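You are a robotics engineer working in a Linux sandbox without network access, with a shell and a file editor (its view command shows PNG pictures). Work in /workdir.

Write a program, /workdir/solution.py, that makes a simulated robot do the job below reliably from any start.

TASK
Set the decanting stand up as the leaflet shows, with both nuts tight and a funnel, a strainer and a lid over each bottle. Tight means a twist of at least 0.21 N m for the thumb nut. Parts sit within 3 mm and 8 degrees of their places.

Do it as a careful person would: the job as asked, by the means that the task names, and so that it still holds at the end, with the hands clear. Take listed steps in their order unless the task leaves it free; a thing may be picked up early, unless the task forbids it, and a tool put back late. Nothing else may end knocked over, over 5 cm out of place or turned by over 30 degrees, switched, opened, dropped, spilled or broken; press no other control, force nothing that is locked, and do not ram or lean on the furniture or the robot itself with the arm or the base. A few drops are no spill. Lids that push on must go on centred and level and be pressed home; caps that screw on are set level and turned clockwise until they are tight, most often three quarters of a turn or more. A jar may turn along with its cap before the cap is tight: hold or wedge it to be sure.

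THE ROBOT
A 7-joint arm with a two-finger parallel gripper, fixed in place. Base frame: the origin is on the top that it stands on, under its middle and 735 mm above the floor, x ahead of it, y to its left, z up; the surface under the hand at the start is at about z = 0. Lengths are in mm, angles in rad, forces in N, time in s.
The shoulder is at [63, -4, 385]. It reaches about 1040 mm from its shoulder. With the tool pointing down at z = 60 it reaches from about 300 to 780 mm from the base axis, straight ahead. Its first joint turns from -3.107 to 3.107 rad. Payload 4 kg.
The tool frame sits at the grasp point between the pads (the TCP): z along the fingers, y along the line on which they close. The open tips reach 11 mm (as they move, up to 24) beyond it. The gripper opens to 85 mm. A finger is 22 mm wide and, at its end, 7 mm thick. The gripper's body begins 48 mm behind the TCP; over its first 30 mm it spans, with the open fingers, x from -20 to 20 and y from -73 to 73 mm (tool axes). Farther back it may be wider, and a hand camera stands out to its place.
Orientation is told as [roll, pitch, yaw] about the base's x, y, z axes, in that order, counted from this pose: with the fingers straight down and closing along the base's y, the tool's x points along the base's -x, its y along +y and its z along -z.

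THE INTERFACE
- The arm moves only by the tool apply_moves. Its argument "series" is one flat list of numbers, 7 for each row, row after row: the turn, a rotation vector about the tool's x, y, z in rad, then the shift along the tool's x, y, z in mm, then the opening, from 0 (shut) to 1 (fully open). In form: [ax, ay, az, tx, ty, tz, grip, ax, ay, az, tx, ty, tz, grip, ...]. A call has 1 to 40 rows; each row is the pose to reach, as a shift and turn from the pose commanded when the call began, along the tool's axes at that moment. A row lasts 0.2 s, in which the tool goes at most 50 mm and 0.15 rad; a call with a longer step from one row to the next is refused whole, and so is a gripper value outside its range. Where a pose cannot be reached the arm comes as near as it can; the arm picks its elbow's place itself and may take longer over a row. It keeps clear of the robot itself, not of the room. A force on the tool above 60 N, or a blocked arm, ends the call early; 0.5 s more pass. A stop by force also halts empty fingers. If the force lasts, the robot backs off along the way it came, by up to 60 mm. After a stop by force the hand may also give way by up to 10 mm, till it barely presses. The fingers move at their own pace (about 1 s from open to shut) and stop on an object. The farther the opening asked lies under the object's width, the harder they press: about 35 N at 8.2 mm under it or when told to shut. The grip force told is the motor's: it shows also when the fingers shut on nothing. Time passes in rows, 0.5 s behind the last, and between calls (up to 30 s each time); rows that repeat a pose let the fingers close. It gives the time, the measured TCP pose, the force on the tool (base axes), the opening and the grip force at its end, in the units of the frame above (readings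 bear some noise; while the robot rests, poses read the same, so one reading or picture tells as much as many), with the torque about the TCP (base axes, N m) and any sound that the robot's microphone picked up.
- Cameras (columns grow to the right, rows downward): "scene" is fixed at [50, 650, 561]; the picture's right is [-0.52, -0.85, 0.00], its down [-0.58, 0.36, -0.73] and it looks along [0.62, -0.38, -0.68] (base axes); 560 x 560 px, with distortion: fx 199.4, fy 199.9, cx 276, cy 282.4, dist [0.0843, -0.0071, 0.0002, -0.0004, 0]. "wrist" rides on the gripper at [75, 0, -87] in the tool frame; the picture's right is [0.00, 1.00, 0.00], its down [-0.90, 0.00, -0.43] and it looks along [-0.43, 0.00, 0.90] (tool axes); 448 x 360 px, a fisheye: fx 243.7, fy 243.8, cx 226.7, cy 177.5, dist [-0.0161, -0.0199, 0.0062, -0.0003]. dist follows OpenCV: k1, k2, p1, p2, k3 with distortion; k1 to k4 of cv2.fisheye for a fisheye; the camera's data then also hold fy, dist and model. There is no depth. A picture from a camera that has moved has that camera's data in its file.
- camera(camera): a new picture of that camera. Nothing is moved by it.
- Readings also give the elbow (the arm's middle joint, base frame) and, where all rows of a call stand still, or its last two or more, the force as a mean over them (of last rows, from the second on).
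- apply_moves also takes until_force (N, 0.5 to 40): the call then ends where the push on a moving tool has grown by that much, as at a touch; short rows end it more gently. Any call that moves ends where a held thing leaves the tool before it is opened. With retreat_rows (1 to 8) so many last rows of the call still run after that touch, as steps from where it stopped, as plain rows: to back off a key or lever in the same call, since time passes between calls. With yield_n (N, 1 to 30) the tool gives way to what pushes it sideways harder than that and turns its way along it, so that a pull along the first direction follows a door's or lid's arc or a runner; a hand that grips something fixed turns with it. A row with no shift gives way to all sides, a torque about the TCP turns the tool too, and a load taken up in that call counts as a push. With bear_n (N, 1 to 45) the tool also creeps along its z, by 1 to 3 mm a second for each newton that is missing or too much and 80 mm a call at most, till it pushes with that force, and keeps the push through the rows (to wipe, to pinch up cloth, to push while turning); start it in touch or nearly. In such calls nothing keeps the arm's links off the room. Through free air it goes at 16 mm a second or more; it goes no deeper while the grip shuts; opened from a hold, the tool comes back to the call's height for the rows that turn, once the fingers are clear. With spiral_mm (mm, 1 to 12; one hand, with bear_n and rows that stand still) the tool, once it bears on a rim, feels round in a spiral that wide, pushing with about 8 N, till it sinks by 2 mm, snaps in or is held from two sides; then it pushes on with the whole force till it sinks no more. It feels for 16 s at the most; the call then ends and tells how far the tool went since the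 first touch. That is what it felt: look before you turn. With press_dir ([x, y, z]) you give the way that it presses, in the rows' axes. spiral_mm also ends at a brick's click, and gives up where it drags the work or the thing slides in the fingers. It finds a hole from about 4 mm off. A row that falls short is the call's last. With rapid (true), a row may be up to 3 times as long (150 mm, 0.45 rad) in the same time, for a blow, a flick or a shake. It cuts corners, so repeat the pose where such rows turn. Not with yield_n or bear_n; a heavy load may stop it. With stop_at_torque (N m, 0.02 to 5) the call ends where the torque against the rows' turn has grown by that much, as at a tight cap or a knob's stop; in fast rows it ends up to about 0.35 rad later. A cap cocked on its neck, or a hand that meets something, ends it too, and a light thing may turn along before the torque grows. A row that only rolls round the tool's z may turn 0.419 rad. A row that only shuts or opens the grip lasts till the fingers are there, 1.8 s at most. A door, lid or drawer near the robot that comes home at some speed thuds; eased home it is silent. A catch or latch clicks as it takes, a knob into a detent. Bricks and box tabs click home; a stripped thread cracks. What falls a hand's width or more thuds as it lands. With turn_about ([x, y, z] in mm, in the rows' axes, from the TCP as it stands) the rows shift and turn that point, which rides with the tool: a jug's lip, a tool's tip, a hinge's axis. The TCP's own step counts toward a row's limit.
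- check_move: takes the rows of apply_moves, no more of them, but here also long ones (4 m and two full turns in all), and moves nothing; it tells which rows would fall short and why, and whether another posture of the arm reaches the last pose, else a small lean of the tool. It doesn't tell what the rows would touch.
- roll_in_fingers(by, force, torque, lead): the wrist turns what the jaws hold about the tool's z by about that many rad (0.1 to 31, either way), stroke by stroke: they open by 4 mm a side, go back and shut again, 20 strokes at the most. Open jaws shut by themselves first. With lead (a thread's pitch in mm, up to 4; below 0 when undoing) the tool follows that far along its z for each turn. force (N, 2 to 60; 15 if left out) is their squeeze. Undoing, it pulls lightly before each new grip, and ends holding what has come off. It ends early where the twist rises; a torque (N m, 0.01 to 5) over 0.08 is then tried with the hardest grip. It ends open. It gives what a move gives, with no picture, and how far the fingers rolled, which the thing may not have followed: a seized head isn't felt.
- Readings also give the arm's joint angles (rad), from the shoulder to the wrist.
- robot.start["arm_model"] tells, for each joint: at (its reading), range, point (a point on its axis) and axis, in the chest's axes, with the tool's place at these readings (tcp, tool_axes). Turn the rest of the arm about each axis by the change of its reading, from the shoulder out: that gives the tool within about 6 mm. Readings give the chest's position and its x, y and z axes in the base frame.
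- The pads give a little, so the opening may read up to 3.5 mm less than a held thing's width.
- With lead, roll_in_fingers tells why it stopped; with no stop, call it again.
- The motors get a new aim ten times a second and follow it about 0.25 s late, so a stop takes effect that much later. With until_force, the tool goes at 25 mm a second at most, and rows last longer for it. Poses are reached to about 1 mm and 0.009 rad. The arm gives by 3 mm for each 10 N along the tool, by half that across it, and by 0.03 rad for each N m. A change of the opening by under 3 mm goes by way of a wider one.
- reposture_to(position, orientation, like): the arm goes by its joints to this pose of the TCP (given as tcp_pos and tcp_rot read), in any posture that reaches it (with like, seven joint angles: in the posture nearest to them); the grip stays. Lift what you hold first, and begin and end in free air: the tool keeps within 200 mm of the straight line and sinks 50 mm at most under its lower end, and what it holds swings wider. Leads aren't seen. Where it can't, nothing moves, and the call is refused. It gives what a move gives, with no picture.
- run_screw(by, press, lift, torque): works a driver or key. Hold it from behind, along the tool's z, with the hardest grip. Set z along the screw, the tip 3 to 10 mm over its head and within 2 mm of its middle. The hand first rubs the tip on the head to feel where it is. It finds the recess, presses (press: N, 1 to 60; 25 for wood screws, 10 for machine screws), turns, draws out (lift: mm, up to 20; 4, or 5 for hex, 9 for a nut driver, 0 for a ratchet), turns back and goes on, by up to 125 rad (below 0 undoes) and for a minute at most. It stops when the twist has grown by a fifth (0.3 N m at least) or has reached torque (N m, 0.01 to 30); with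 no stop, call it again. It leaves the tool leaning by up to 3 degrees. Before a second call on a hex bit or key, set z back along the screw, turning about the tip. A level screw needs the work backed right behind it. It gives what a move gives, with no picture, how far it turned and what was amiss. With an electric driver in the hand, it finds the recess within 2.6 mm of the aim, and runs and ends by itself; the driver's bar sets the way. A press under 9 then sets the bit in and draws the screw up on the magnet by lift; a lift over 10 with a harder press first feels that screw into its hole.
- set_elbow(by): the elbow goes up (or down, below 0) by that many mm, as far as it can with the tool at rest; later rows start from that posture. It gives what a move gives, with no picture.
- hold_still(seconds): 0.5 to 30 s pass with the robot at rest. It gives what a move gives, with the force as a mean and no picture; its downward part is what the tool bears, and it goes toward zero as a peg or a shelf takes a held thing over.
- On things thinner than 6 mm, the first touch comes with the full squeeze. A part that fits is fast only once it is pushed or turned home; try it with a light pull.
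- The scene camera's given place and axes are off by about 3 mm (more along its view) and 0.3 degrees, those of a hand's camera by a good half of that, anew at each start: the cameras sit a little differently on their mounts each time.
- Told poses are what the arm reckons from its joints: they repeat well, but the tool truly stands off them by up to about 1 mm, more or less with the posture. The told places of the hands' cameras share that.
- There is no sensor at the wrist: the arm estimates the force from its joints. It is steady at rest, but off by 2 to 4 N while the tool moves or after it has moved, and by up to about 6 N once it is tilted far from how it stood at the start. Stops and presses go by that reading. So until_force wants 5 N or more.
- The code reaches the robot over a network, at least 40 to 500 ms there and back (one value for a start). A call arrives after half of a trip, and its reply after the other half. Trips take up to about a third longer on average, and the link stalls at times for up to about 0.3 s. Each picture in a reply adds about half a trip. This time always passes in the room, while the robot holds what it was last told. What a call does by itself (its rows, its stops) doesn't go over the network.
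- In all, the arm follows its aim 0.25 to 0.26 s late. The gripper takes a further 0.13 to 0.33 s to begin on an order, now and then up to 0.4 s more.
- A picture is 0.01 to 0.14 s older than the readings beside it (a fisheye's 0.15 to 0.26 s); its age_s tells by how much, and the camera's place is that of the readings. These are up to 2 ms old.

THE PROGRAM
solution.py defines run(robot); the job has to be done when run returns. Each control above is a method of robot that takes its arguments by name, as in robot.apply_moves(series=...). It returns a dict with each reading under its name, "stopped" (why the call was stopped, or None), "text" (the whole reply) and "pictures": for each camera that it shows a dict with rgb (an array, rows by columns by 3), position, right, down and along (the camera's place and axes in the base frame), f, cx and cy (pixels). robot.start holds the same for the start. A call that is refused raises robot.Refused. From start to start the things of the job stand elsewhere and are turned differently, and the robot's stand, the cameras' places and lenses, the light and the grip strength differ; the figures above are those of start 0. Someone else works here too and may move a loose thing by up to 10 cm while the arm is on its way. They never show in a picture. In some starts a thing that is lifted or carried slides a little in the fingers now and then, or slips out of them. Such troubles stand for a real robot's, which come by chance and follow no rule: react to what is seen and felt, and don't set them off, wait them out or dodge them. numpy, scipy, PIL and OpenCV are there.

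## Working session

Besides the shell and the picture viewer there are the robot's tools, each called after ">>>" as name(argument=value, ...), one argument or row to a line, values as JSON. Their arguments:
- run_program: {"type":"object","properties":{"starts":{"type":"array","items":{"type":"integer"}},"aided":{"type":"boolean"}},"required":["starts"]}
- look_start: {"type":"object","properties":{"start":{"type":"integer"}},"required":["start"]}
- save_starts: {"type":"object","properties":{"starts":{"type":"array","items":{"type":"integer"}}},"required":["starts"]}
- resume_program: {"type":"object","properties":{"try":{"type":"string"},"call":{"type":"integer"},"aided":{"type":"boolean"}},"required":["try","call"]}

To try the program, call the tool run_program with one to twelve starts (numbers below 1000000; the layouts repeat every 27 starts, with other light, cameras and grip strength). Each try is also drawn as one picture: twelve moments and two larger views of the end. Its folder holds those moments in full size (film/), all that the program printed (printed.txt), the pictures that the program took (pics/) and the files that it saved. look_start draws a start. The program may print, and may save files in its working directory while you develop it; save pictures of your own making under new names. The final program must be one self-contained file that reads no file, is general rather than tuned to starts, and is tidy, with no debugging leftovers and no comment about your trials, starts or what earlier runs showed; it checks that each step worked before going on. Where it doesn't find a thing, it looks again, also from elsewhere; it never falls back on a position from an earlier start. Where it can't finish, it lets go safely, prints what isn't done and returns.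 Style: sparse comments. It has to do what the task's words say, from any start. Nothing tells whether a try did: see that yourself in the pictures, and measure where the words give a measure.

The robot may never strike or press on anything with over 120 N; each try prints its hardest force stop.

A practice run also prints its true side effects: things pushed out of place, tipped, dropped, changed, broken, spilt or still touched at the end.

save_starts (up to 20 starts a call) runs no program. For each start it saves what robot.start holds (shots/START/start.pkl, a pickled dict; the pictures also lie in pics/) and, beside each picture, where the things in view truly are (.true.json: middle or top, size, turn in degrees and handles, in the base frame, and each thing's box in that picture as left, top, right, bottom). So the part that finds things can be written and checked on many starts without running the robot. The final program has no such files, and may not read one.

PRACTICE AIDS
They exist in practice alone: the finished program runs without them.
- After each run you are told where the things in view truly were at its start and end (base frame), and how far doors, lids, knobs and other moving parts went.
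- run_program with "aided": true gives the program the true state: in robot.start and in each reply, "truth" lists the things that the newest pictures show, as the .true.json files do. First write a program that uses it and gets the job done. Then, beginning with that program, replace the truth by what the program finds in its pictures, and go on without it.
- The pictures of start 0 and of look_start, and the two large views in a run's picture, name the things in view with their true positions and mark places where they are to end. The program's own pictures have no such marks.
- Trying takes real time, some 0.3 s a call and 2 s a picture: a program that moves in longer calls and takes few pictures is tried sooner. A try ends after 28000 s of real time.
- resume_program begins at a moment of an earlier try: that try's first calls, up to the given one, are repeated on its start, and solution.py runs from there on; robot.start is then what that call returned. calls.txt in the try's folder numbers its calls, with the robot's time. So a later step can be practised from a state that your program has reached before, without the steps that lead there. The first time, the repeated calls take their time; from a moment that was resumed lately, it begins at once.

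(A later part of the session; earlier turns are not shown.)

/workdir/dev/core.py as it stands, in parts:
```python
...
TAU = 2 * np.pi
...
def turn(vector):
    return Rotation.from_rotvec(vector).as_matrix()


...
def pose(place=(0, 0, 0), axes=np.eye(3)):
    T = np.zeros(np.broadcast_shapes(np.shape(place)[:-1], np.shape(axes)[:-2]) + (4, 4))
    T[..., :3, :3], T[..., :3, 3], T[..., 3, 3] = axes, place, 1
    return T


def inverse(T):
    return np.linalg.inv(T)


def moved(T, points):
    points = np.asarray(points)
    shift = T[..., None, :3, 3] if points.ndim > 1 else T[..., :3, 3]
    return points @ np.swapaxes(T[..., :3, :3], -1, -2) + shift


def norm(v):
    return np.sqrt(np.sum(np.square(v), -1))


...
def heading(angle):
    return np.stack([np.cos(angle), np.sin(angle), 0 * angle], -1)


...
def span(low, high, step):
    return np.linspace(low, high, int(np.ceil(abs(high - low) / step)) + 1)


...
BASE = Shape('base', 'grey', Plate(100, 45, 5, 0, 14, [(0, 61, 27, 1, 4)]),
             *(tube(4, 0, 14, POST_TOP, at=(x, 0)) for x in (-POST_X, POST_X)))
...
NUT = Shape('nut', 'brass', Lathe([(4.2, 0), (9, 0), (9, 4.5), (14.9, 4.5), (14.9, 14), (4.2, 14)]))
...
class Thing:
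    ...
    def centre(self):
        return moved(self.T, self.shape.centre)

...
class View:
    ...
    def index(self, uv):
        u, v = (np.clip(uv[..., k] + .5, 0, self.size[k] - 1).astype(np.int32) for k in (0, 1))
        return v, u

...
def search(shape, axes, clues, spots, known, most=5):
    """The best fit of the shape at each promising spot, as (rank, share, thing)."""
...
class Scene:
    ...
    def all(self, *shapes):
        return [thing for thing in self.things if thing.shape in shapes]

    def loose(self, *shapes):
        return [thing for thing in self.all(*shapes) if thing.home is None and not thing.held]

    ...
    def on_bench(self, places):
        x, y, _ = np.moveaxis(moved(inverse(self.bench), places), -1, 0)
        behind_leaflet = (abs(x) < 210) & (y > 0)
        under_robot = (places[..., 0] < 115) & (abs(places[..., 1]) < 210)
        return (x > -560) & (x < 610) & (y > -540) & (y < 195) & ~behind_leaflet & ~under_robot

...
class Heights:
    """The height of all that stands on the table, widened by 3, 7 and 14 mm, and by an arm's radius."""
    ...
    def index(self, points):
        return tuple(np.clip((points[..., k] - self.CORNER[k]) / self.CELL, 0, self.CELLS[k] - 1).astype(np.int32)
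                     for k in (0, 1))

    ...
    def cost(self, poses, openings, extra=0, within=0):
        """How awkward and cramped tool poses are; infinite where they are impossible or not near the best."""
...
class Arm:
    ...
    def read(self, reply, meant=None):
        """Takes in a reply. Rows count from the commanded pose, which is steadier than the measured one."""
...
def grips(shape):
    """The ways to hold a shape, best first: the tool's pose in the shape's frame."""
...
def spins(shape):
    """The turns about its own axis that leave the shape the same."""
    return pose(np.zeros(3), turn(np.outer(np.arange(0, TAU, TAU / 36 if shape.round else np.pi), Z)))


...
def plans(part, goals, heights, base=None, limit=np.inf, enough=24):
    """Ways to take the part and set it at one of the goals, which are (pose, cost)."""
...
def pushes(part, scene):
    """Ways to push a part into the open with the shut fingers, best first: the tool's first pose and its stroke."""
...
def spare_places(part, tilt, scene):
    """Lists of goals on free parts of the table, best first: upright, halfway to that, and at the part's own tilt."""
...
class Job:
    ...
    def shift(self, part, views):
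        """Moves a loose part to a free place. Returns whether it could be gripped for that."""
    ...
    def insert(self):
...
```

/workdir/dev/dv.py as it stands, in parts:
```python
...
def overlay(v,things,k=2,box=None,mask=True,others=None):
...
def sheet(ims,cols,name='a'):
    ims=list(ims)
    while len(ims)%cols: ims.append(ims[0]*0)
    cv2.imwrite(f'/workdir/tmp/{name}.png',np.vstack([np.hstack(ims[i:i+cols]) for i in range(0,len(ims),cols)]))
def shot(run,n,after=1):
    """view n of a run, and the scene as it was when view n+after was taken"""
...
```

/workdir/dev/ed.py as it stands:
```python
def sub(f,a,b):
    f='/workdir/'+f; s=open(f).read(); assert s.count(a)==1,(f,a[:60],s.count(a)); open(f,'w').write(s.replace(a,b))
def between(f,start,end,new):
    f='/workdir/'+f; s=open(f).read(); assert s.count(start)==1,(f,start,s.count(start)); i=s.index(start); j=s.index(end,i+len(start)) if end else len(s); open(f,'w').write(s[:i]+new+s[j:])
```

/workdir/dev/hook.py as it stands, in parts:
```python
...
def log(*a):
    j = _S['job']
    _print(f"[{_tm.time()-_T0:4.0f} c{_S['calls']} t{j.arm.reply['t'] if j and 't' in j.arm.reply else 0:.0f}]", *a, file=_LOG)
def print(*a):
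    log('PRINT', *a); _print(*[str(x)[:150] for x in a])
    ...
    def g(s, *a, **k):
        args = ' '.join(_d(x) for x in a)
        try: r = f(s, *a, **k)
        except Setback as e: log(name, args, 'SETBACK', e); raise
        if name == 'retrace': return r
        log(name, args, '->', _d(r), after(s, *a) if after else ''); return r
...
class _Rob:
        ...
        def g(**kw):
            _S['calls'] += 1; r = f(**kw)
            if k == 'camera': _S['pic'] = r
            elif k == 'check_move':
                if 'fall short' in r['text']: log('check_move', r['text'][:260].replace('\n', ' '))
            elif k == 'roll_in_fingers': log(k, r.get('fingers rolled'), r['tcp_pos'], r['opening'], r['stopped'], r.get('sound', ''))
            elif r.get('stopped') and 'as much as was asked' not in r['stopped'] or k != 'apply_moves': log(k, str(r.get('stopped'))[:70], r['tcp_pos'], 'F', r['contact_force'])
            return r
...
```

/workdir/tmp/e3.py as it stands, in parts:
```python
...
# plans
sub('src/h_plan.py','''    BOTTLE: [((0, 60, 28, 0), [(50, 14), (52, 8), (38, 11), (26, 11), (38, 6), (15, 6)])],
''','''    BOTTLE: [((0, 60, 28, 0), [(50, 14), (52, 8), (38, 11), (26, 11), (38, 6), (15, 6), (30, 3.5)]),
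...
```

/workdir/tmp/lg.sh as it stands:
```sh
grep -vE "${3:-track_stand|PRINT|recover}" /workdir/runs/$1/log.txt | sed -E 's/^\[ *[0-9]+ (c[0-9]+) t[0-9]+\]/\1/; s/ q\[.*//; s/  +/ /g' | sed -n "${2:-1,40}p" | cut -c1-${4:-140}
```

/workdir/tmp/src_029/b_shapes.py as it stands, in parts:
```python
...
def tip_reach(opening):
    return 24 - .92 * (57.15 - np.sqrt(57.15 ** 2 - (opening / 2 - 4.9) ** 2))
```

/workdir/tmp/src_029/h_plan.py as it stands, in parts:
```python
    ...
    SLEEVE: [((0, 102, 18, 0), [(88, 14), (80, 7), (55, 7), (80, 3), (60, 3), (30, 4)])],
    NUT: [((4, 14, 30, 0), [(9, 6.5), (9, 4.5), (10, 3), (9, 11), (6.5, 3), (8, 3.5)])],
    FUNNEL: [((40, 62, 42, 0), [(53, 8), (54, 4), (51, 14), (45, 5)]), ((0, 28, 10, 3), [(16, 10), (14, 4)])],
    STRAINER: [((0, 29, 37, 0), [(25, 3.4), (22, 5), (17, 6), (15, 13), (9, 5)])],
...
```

View /workdir/tmp/a.png

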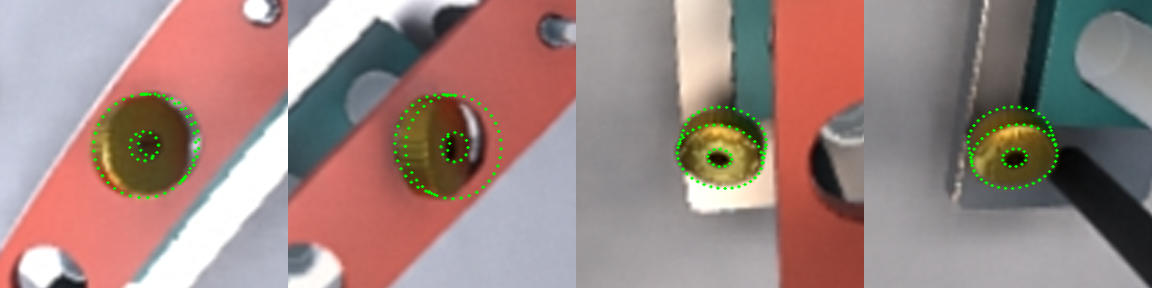

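```bash
cd /workdir && cat > tmp/dr.py <<'E'
import re,glob,sys
for f in sorted(glob.glob('runs/02[2359]*/log.txt')+glob.glob('runs/03[89]*/log.txt')+glob.glob('runs/04*/log.txt')):
    L=open(f).read().split('\n')
    for i,l in enumerate(L):
        m=re.search(r'DROP (\w+) (\d+) (\d+) (\[.*\])',l)
        if m and m[1]==sys.argv[1]:
            me=next((re.search(r'True (\S+@\[[^\]]*\]\S*)',x)[1] for x in L[i:] if re.search(f'measure {m[1]}.*True',x)),None)
            ok=any(f'install {m[1]} -> ' in x for x in L[i:])
            print(f[5:17],m[2],m[3],re.sub(r'\s+',' ',m[4]),me and re.sub(r'\s+',' ',me),'OK' if ok else 'FAIL')
E
python3 tmp/dr.py nut; cat tmp/mc.sh; sed -n 1,60p tmp/mc.py
```

```text
022_start57/ 8 10 [393.2 31.2 182.3] nut@[414.6 343.1 7. ] OK
022_start65/ 1 19 [-79.9 448.7 150.9] nut@[ 27.8 395.4 15.4]T178 FAIL
022_start73/ 4 20 [101.6 563.2 230.8] None FAIL
022_start76/ 14 16 [269.6 273.9 189.9] nut@[-106. 393.1 7.2] OK
022_start76/ 2 19 [246.5 332.7 171.9] nut@[253. 328.5 7. ]T179 FAIL
022_start77/ 5 8 [223.5 266.9 182. ] nut@[ 54.9 495.4 7.1] OK
025_start117 11 17 [169.9 283.1 180.5] nut@[160.8 276.5 13.5]T57 FAIL
025_start118 1 22 [296.3 346.3 171. ] nut@[442.1 371.7 15.1]T74 FAIL
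025_start123 4 19 [ 51.6 348.4 158.2] nut@[ 31.8 348.8 15. ] OK
025_start123 11 30 [250.8 453.5 191.5] nut@[ 55.4 472. 7.1] OK
029_start109 3 12 [259.7 451.8 119.9] nut@[256.3 459.3 7.2] OK
029_start109 18 19 [375.8 331.6 191.6] nut@[354.2 345.1 22.9]T21 OK
029_start111 3 17 [326.8 -73. 152.1] nut@[292.2 -44.7 6.9] OK
029_start111 9 23 [403. 152.2 192.9] nut@[404.6 148.5 15. ] OK
029_start119 15 19 [141.1 356.1 189.9] nut@[-118.5 381.1 15.1] OK
029_start119 28 45 [476.7 256.2 297.3] nut@[554. 294.6 15.6]T177 OK
029_start120 10 12 [262.2 321.8 187.8] nut@[231.8 337.6 15.4]T179 OK
029_start120 21 34 [276. 374.1 313.7] nut@[279.6 371. 7.1]T179 FAIL
029_start125 4 16 [344. 380.1 164.3] nut@[241.1 387.5 15.3] OK
029_start125 17 20 [450.4 304.5 189.9] nut@[405.1 337. 7.2]T179 OK
029_start126 1 19 [ 11.3 393.5 158.9] nut@[ 10. 395.2 15.1] OK
029_start126 13 15 [393.3 359.6 188.9] nut@[403.8 417.2 7.1] OK
029_start127 2 15 [218.1 181.6 91.3] nut@[211.8 199.4 15.1] OK
029_start127 21 23 [421.9 338.5 192.6] nut@[401.6 336.3 123.9]T12 FAIL
029_start128 3 18 [129.4 482.6 154.2] nut@[-42. 390.7 6.9] OK
029_start129 23 27 [303. 176.1 190.7] nut@[292.4 185.8 23.4]T26 FAIL
cd /workdir; export OPENBLAS_NUM_THREADS=1; rm -f tmp/mc_*.pkl; (timeout ${2:-300} python3 tmp/mc.py $1 1 400 > tmp/mc1.txt 2>&1 &  timeout ${2:-300} python3 tmp/mc.py $1 2 400 > tmp/mc2.txt 2>&1; wait); cat tmp/mc1.txt tmp/mc2.txt | awk '{k=$4" "$5; n[k]++; if($1=="BAD")b[k]++} END{for(k in n) print k,n[k],b[k]+0}' | sort | tr '\n' ';'; echo; grep -h BAD tmp/mc[12].txt | sed -E 's/ +/ /g' | cut -c4-150; tail -1 tmp/mc1.txt
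import sys,glob; sys.path.insert(0,'/workdir/dev')
from dv import *
mode,seed,N=sys.argv[1],int(sys.argv[2]),int(sys.argv[3]); rng=np.random.default_rng(seed)
SC=pickle.load(open('/workdir/tmp/scenes.pkl','rb'))
REST={NEST:[0,180,180],BAR:[0],BOTTLE:[0,90,90,90],SLEEVE:[90],NUT:[0,180,180,90],FUNNEL:[180,62,62],STRAINER:[0,90,180],LID:[0,143]}
J=Job.__new__(Job)
def scene(e):
    S=Scene(); S.bench=e['bench']; S.things=[Thing(getattr(core,a),T.copy(),h,home) for a,T,h,home in e['things']]; J.scene=S; return S
def best(P): return min(P,key=lambda p:p.cost) if P else None
def shift(S,part):
    H=Heights(S,[part])
    for stage,goals in enumerate(spare_places(part,part.tilt,S)):
        p=best(plans(part,goals,H))
        if p: break
    else: return None
    g=min(goals,key=lambda g:g[1]+placing_costs(part.shape,p.grip,[(g[0],0)],H)[1].min())[0]
    part.T=g
    if stage<2 and g[2,2]<.9 and part.shape.round:
        t=np.radians({LID:0,FUNNEL:61}.get(part.shape,90)); R=tipped(unit(g[:3,2]*[1,1,0])*np.sin(t)+Z*np.cos(t)); T=pose(part.centre-R@part.shape.centre,R); T[2,3]-=moved(T,part.shape.skin)[:,2].min(); part.T=T
    return p
def solve(S,part):
    out=[]; sh=part.shape; base=S.all(BASE)[0]
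    for r in range(5):
        p=best(plans(part,[(J.seat(sh,h),0) for h in J.homes(sh)],Heights(S,[part]),base,8))
        if p: out.append(f'fit{p.cost:.1f}'); break
        p=shift(S,part)
        if p: out.append(f'shift{p.cost:.1f}T{np.degrees(part.tilt):.0f}'); continue
        for t in obstacles(part,S):
            if shift(S,t): out.append('clear-'+t.shape.name); break
        else:
            push=next(iter(core.pushes(part,S)),None) if hasattr(core,'pushes') else None
            if push is None: out.append('NOGRIP'); break
            part.T=pose(push[1]*(1-5/norm(push[1])))@part.T; out.append(f'push{norm(push[1]):.0f}')
    else: out.append('LOOP')
    return out
def seat(S,t): home=J.homes(t.shape)[0]; t.T=S.all(BASE)[0].T@home@pose(Z*(-7 if t.shape is NUT else 0)); t.home=home
def raw(S,part):
    top=np.zeros(Heights.CELLS,np.float32); H=Heights(S,[part])
    return H,cv2.erode(H.levels[0],cv2.getStructuringElement(cv2.MORPH_ELLIPSE,(3,3)))
def dump(S,part,it): pickle.dump(dict(things=[(next(k for k,v in vars(core).items() if v is t.shape and k.isupper()),t.T.copy(),False,t.home) for t in S.things],bench=S.bench,k=S.things.index(part)),open(f'/workdir/tmp/mc_{seed}_{it}.pkl','wb'))
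if __name__=='__main__' and mode=='normal':
    for lay in sorted(SC)[seed-1::2]:
        S=scene(SC[lay]); res=[]
        for sh in STEPS:
            part=min(S.loose(sh),key=lambda t:norm(t.centre-S.all(BASE)[0].centre)); o=solve(S,part); seat(S,part)
            if len(o)>1 or not o[0].startswith('fit') or float(o[0][3:])>6: res.append(sh.name+':'+','.join(o))
        print('BAD' if any('NOGRIP' in r or 'LOOP' in r for r in res) else 'ok ',lay,*res,flush=True)
elif __name__=='__main__':
  for it in range(N):
    lay=rng.choice(sorted(SC)); S=scene(SC[lay]); k=rng.integers(14); base=S.all(BASE)[0]
    for sh in STEPS[:k]: seat(S,S.loose(sh)[0])
    sh=STEPS[k]; part=S.loose(sh)[rng.integers(len(S.loose(sh)))]; H,top=raw(S,part); origin=part.centre
    def ok(T):
        pts=moved(T,sh.skin); c=moved(T,sh.centre)
        return S.on_bench(c) and (pts[:,2]-top[H.index(pts)]).min()>-1.2 and norm((c-SHOULDER)[:2])<860 and abs(top[H.index(c)]-pts[:,2].min())<1.5
    for _ in range(400):
        if mode=='moved':
            c=(origin+heading(rng.uniform(0,TAU))*rng.uniform(55,100))*[1,1,0]; tilt=round(np.degrees(part.tilt)); R=turn(Z*rng.uniform(-.5,.5))@part.T[:3,:3]
        else:
            s=rng.uniform(0,1); c=(origin*(1-s)+base.centre*s+rng.normal(0,50,3))*[1,1,0]; tilt=rng.choice(REST[sh]); R=turn(Z*rng.uniform(0,TAU))@turn(Y*np.radians(tilt))
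```

```bash
cd /workdir && sh tmp/lg.sh 029_start120 '1,400' 'PRINT|track_stand|set_elbow|recover|check_move|weigh' 120 | grep -A9 "DROP nut 21" | tail -9; cat > tmp/p5.py <<'E'
import sys; sys.path.insert(0,'/workdir/dev')
from dv import *
sys.argv=['','x','1','1']; sys.path.insert(0,'/workdir/tmp'); import mc
import re
for run,pat,sh,at in [('029_start120',r'True nut@\[279',NUT,(279,371)),('029_start129',r'True nut@\[292',NUT,(292,185))]:
    n=int(re.search(r'v(\d+)\] -> '+pat,open(f'/workdir/runs/{run}/log.txt').read())[1])
    v,S=shot(run,n,0); part=min(S.loose(sh),key=lambda t:norm(t.centre[:2]-at)); t=time.time()
    B=S.all(BASE)[0].T; print(run,n,part.centre,'in base',moved(inverse(B),part.centre),B[:3,:3].T@part.axis, 'bench',moved(inverse(S.bench),part.centre))
    P=list(itertools.islice(pushes(part,S),3)); print([(s[:3,3],s[:3,2],d) for s,d in P],round(time.time()-t,1))
    mc.J.scene=S; t=time.time(); p=mc.shift(S,part); print('   shift',p and (p.cost,p.grip.width,p.grip.T[:3,3]),round(time.time()-t,1))
E
OPENBLAS_NUM_THREADS=1 python3 tmp/p5.py
```

```text
c432 travel short [298.4 304.9 195.7]t23 [286. 350.3 314.2]t18 137 [0.745, 0.614, -0.456, 1.422, 0.236, 1.478, -0.028]
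c432 install nut SETBACK slipped (forced)
c432 lose nut@[ 1.3 0. 23. ] [286. 350.3 314.2] -> None 
c442 measure nut@[279.4 370.8 6.8] [v119 v120] -> True nut@[279.6 371. 7.1]T179 0.65
c442 push nut@[279.6 371. 7.1]T179 -> False 
c442 lose nut@[279.6 371. 7.1]T179 -> None 
c442 make_room nut@[279.6 371. 7.1]T179 SETBACK there is no way to grip the nut
c442 install nut SETBACK there is no way to grip the nut
c453 measure nut@[279.2 371.3 6.7] [v123 v124] -> True nut@[279.4 371. 7.1]T179 0.65
029_start120 120 [279.41 370.81   6.84] in base [-94.97  70.9    7.11] [-0. -0.  1.] bench [-87.55 -59.02   6.84]
[] 0.3
   shift (np.float64(4.73338354398596), 30, array([ 7.  ,  0.  , 30.17])) 1.0
029_start129 69 [292.59 185.34  22.73] in base [-69.01  31.02  22.93] [-0.3   0.21  0.93] bench [   5.15 -298.92   22.73]
[] 0.4
   shift None 13.9
```

```bash
cd /workdir && cat > tmp/p6.py <<'E'
import sys; sys.path.insert(0,'/workdir/dev')
from dv import *
ims=[]
for run,n,at in [('029_start120',123,(279,371)),('029_start129',72,(292,185))]:
    v,S=shot(run,n,0); part=[t for t in S.loose(NUT) if norm(t.centre[:2]-at)<20][0]; print(part.centre,part.axis)
    H=Heights(S,[part]); skin=moved(part.T,part.shape.skin[::2])
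    cr=lambda s,l: np.mean(skin[:,2]+2<H.levels[l][H.index(skin+s)])
    print(cr(0,0),[(round(np.degrees(a)),round(max(cr(s*heading(a),0) for s in span(0,35,4))-cr(0,0),2),bool(S.on_bench(part.centre+55*heading(a)))) for a in np.arange(16)*TAU/16])
    i,j=H.index(part.centre); im=cv2.applyColorMap(np.clip(H.levels[0][i-70:i+70,j-70:j+70]**.5*18,0,255).astype('u1'),cv2.COLORMAP_TURBO); im=cv2.resize(im,None,fx=2.5,fy=2.5,interpolation=0); cv2.circle(im,(175,175),19,(255,255,255),1); ims.append(im[::-1,::-1])
    ims.append(cv2.resize(overlay(v,[part],1,(part.centre,100),False,S.things),(350,350)))
sheet(ims,4)
E
OPENBLAS_NUM_THREADS=1 python3 tmp/p6.py | sed 's/np.float64//g'
```

```text
[279.21 371.34   6.75] [0. 0. 1.]
0.0 [(0, (0.0), True), (22, (0.0), True), (45, (0.0), True), (68, (0.0), True), (90, (0.0), True), (112, (0.02), True), (135, (0.16), True), (158, (0.37), True), (180, (0.4), True), (202, (0.38), True), (225, (0.24), True), (247, (0.23), True), (270, (0.49), True), (292, (0.6), True), (315, (0.38), True), (338, (0.09), True)]
[292.62 186.35  23.56] [-0.23 -0.39  0.89]
0.22388059701492538 [(0, (0.76), True), (22, (0.77), True), (45, (0.71), True), (68, (0.45), True), (90, (0.0), True), (112, (0.0), True), (135, (0.0), True), (158, (0.0), True), (180, (0.0), True), (202, (0.0), True), (225, (0.0), True), (247, (0.0), True), (270, (0.07), True), (292, (0.41), True), (315, (0.75), True), (338, (0.75), True)]
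```

View /workdir/tmp/a.png

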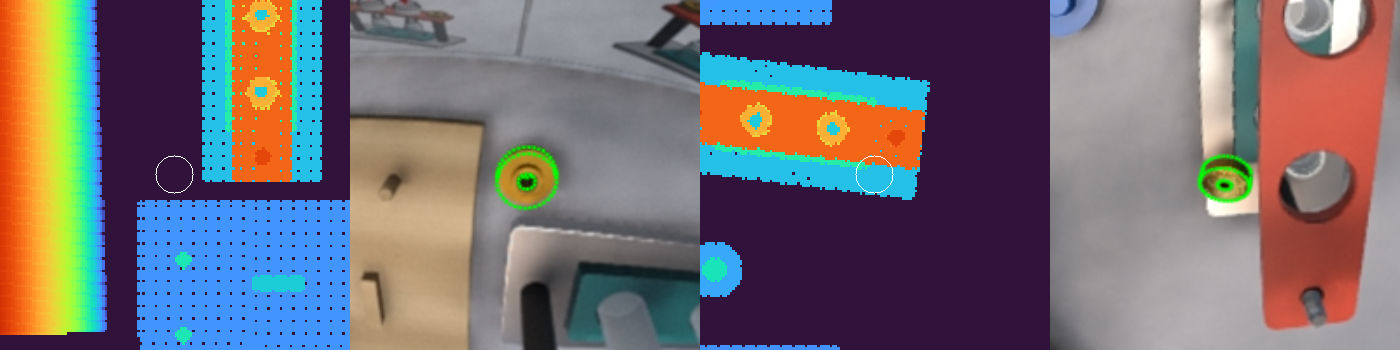

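```bash
cd /workdir && cat > tmp/p7.py <<'E'
import sys; sys.path.insert(0,'/workdir/dev')
from dv import *
v,S=shot('029_start120',123,0); part=[t for t in S.loose(NUT) if norm(t.centre[:2]-(279,371))<20][0]
part.T=pose(part.centre*[1,1,0]+14*Z,turn(np.pi*X)); H=Heights(S,[part])
ok=[(g,H.cost(part.T@spins(NUT)@g.T,(g.wide,g.width)).min()) for g in grips(NUT)]
print(len(ok),[(round(g.cost,1),g.wide,round(np.degrees(np.arccos(-g.T[2,2]))),g.T[:3,3],round(c,1)) for g,c in ok if np.isfinite(c)][:8])
print(sorted({(round(np.degrees(np.arccos(-g.T[2,2]))),round(float(moved(g.T,tip_reach(30)*Z)[2]),1)) for g in grips(NUT) if g.T[2,2]>.9}))
for k,goals in enumerate(spare_places(part,part.tilt,S)): P=plans(part,goals,H); print(k,len(goals),len(P),min([p.cost for p in P],default=None))
E
OPENBLAS_NUM_THREADS=1 python3 tmp/p7.py | sed 's/np.float64//g'; sed -n '/^def tip_reach/,/^def box_skin/p;/^def hand_boxes/,/^OPEN/p' src/b_shapes.py | head -40; grep -n "check_move" runs/029_start120/log.txt | tail -3 | cut -c1-150
```

```text
1152 []
[(158, 6.6), (158, 8.6), (158, 9.3), (158, 10.1), (158, 10.5), (158, 11.2), (158, 12.0), (158, 12.3), (158, 12.8), (158, 13.2), (158, 13.9), (158, 15.0), (158, 15.5), (158, 15.8), (158, 16.5), (158, 17.7), (158, 19.2), (158, 21.8), (169, 8.1), (169, 9.4), (169, 10.1), (169, 10.8), (169, 11.4), (169, 11.6), (169, 12.0), (169, 12.8), (169, 12.9), (169, 13.4), (169, 14.0), (169, 14.3), (169, 14.8), (169, 15.4), (169, 16.7), (169, 18.4), (169, 19.8), (169, 21.2), (180, 9.5), (180, 11.5), (180, 13.0), (180, 13.5), (180, 15.5), (180, 20.0)]
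0 3 0 None
1 12 0 None
2 12 0 None
def hand_boxes(opening):
    """The hand as boxes (low and high corner) in the tool's frame."""
    h, tip = opening / 2, tip_reach(opening)
    side = [((-11, h, tip - 7), (11, h + 7, tip)), ((-11, h, tip - 38), (11, h + 13.5, tip - 7)),
            ((-14, h, tip - 58), (14, h + 32, tip - 38)), ((-19, 0, -100), (19, 65 + opening / 7, -48))]
    other = [((a[0], -b[1], a[2]), (b[0], -a[1], b[2])) for a, b in side]
    rest = [((-58, -19, -120), (-28, 19, -80)), ((36, -19, -140), (104, 19, -79)), ((36, -48, -200), (90, 48, -138))]
    return np.array(side + other + rest, float)


def tip_reach(opening):
def tip_reach(opening):
    return 24 - .92 * (57.15 - np.sqrt(57.15 ** 2 - (opening / 2 - 4.9) ** 2))
    return 24 - .92 * (57.15 - np.sqrt(57.15 ** 2 - (opening / 2 - 4.9) ** 2))


119:[1447 c327 t746] check_move would fall short: row 11, 12, 13, 14, 15, 16, 17 (row 11: joint 6, 7 at its end (1 is at the shoulder); short by 4.0 m
120:[1449 c328 t746] check_move would fall short: row 10, 11, 12, 13, 14, 15, 16, 17 (row 10: joint 6, 7 at its end (1 is at the shoulder); short by 4
127:[1541 c349 t824] check_move would fall short: row 11, 12, 13, 14, 15, 16, 17 (row 11: joint 6, 7 at its end (1 is at the shoulder); short by 4.0 m
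```

```bash
cd /workdir && python3 - <<'E'
import sys; sys.path.insert(0,'dev')
from ed import *
sub('src/h_plan.py','''    NUT: [((4, 14, 30, 0), [(9, 6.5), (9, 4.5), (10, 3), (9, 11), (6.5, 3), (8, 3.5)])],
''','''    NUT: [((4, 14, 30, 0), [(9, 6.5), (9, 4.5), (10, 3), (9, 11), (6.5, 3), (8, 3.5)]),
          ((10, 14, 30, 4), [(12, 1.8)]), ((0, 3.5, 18, 4), [(1, 2.4)])],
''')
E
python3 dev/build.py hook; OPENBLAS_NUM_THREADS=1 python3 tmp/p7.py | sed 's/np.float64//g' | grep -v "^\[(158" | cut -c1-300; python3 -c "
print([(s,s%27) for s in (108,1121,1123,1048,1073,1065,1101,1113,1039,1026,1120,1036,1096,1007,1060,1070,1094)])"
```

```text
1908 lines
1306 [((16.7), 36, 180, array([ -7.  ,   0.  , -20.46]), (1.9)), ((17.3), 26, 180, array([ -7.  ,   0.  , -20.46]), (0.9))]
0 3 0 None
1 16 0 None
2 12 4 18.196645257997766
[(108, 0), (1121, 14), (1123, 16), (1048, 22), (1073, 20), (1065, 12), (1101, 21), (1113, 6), (1039, 13), (1026, 0), (1120, 13), (1036, 10), (1096, 16), (1007, 8), (1060, 7), (1070, 17), (1094, 14)]
```

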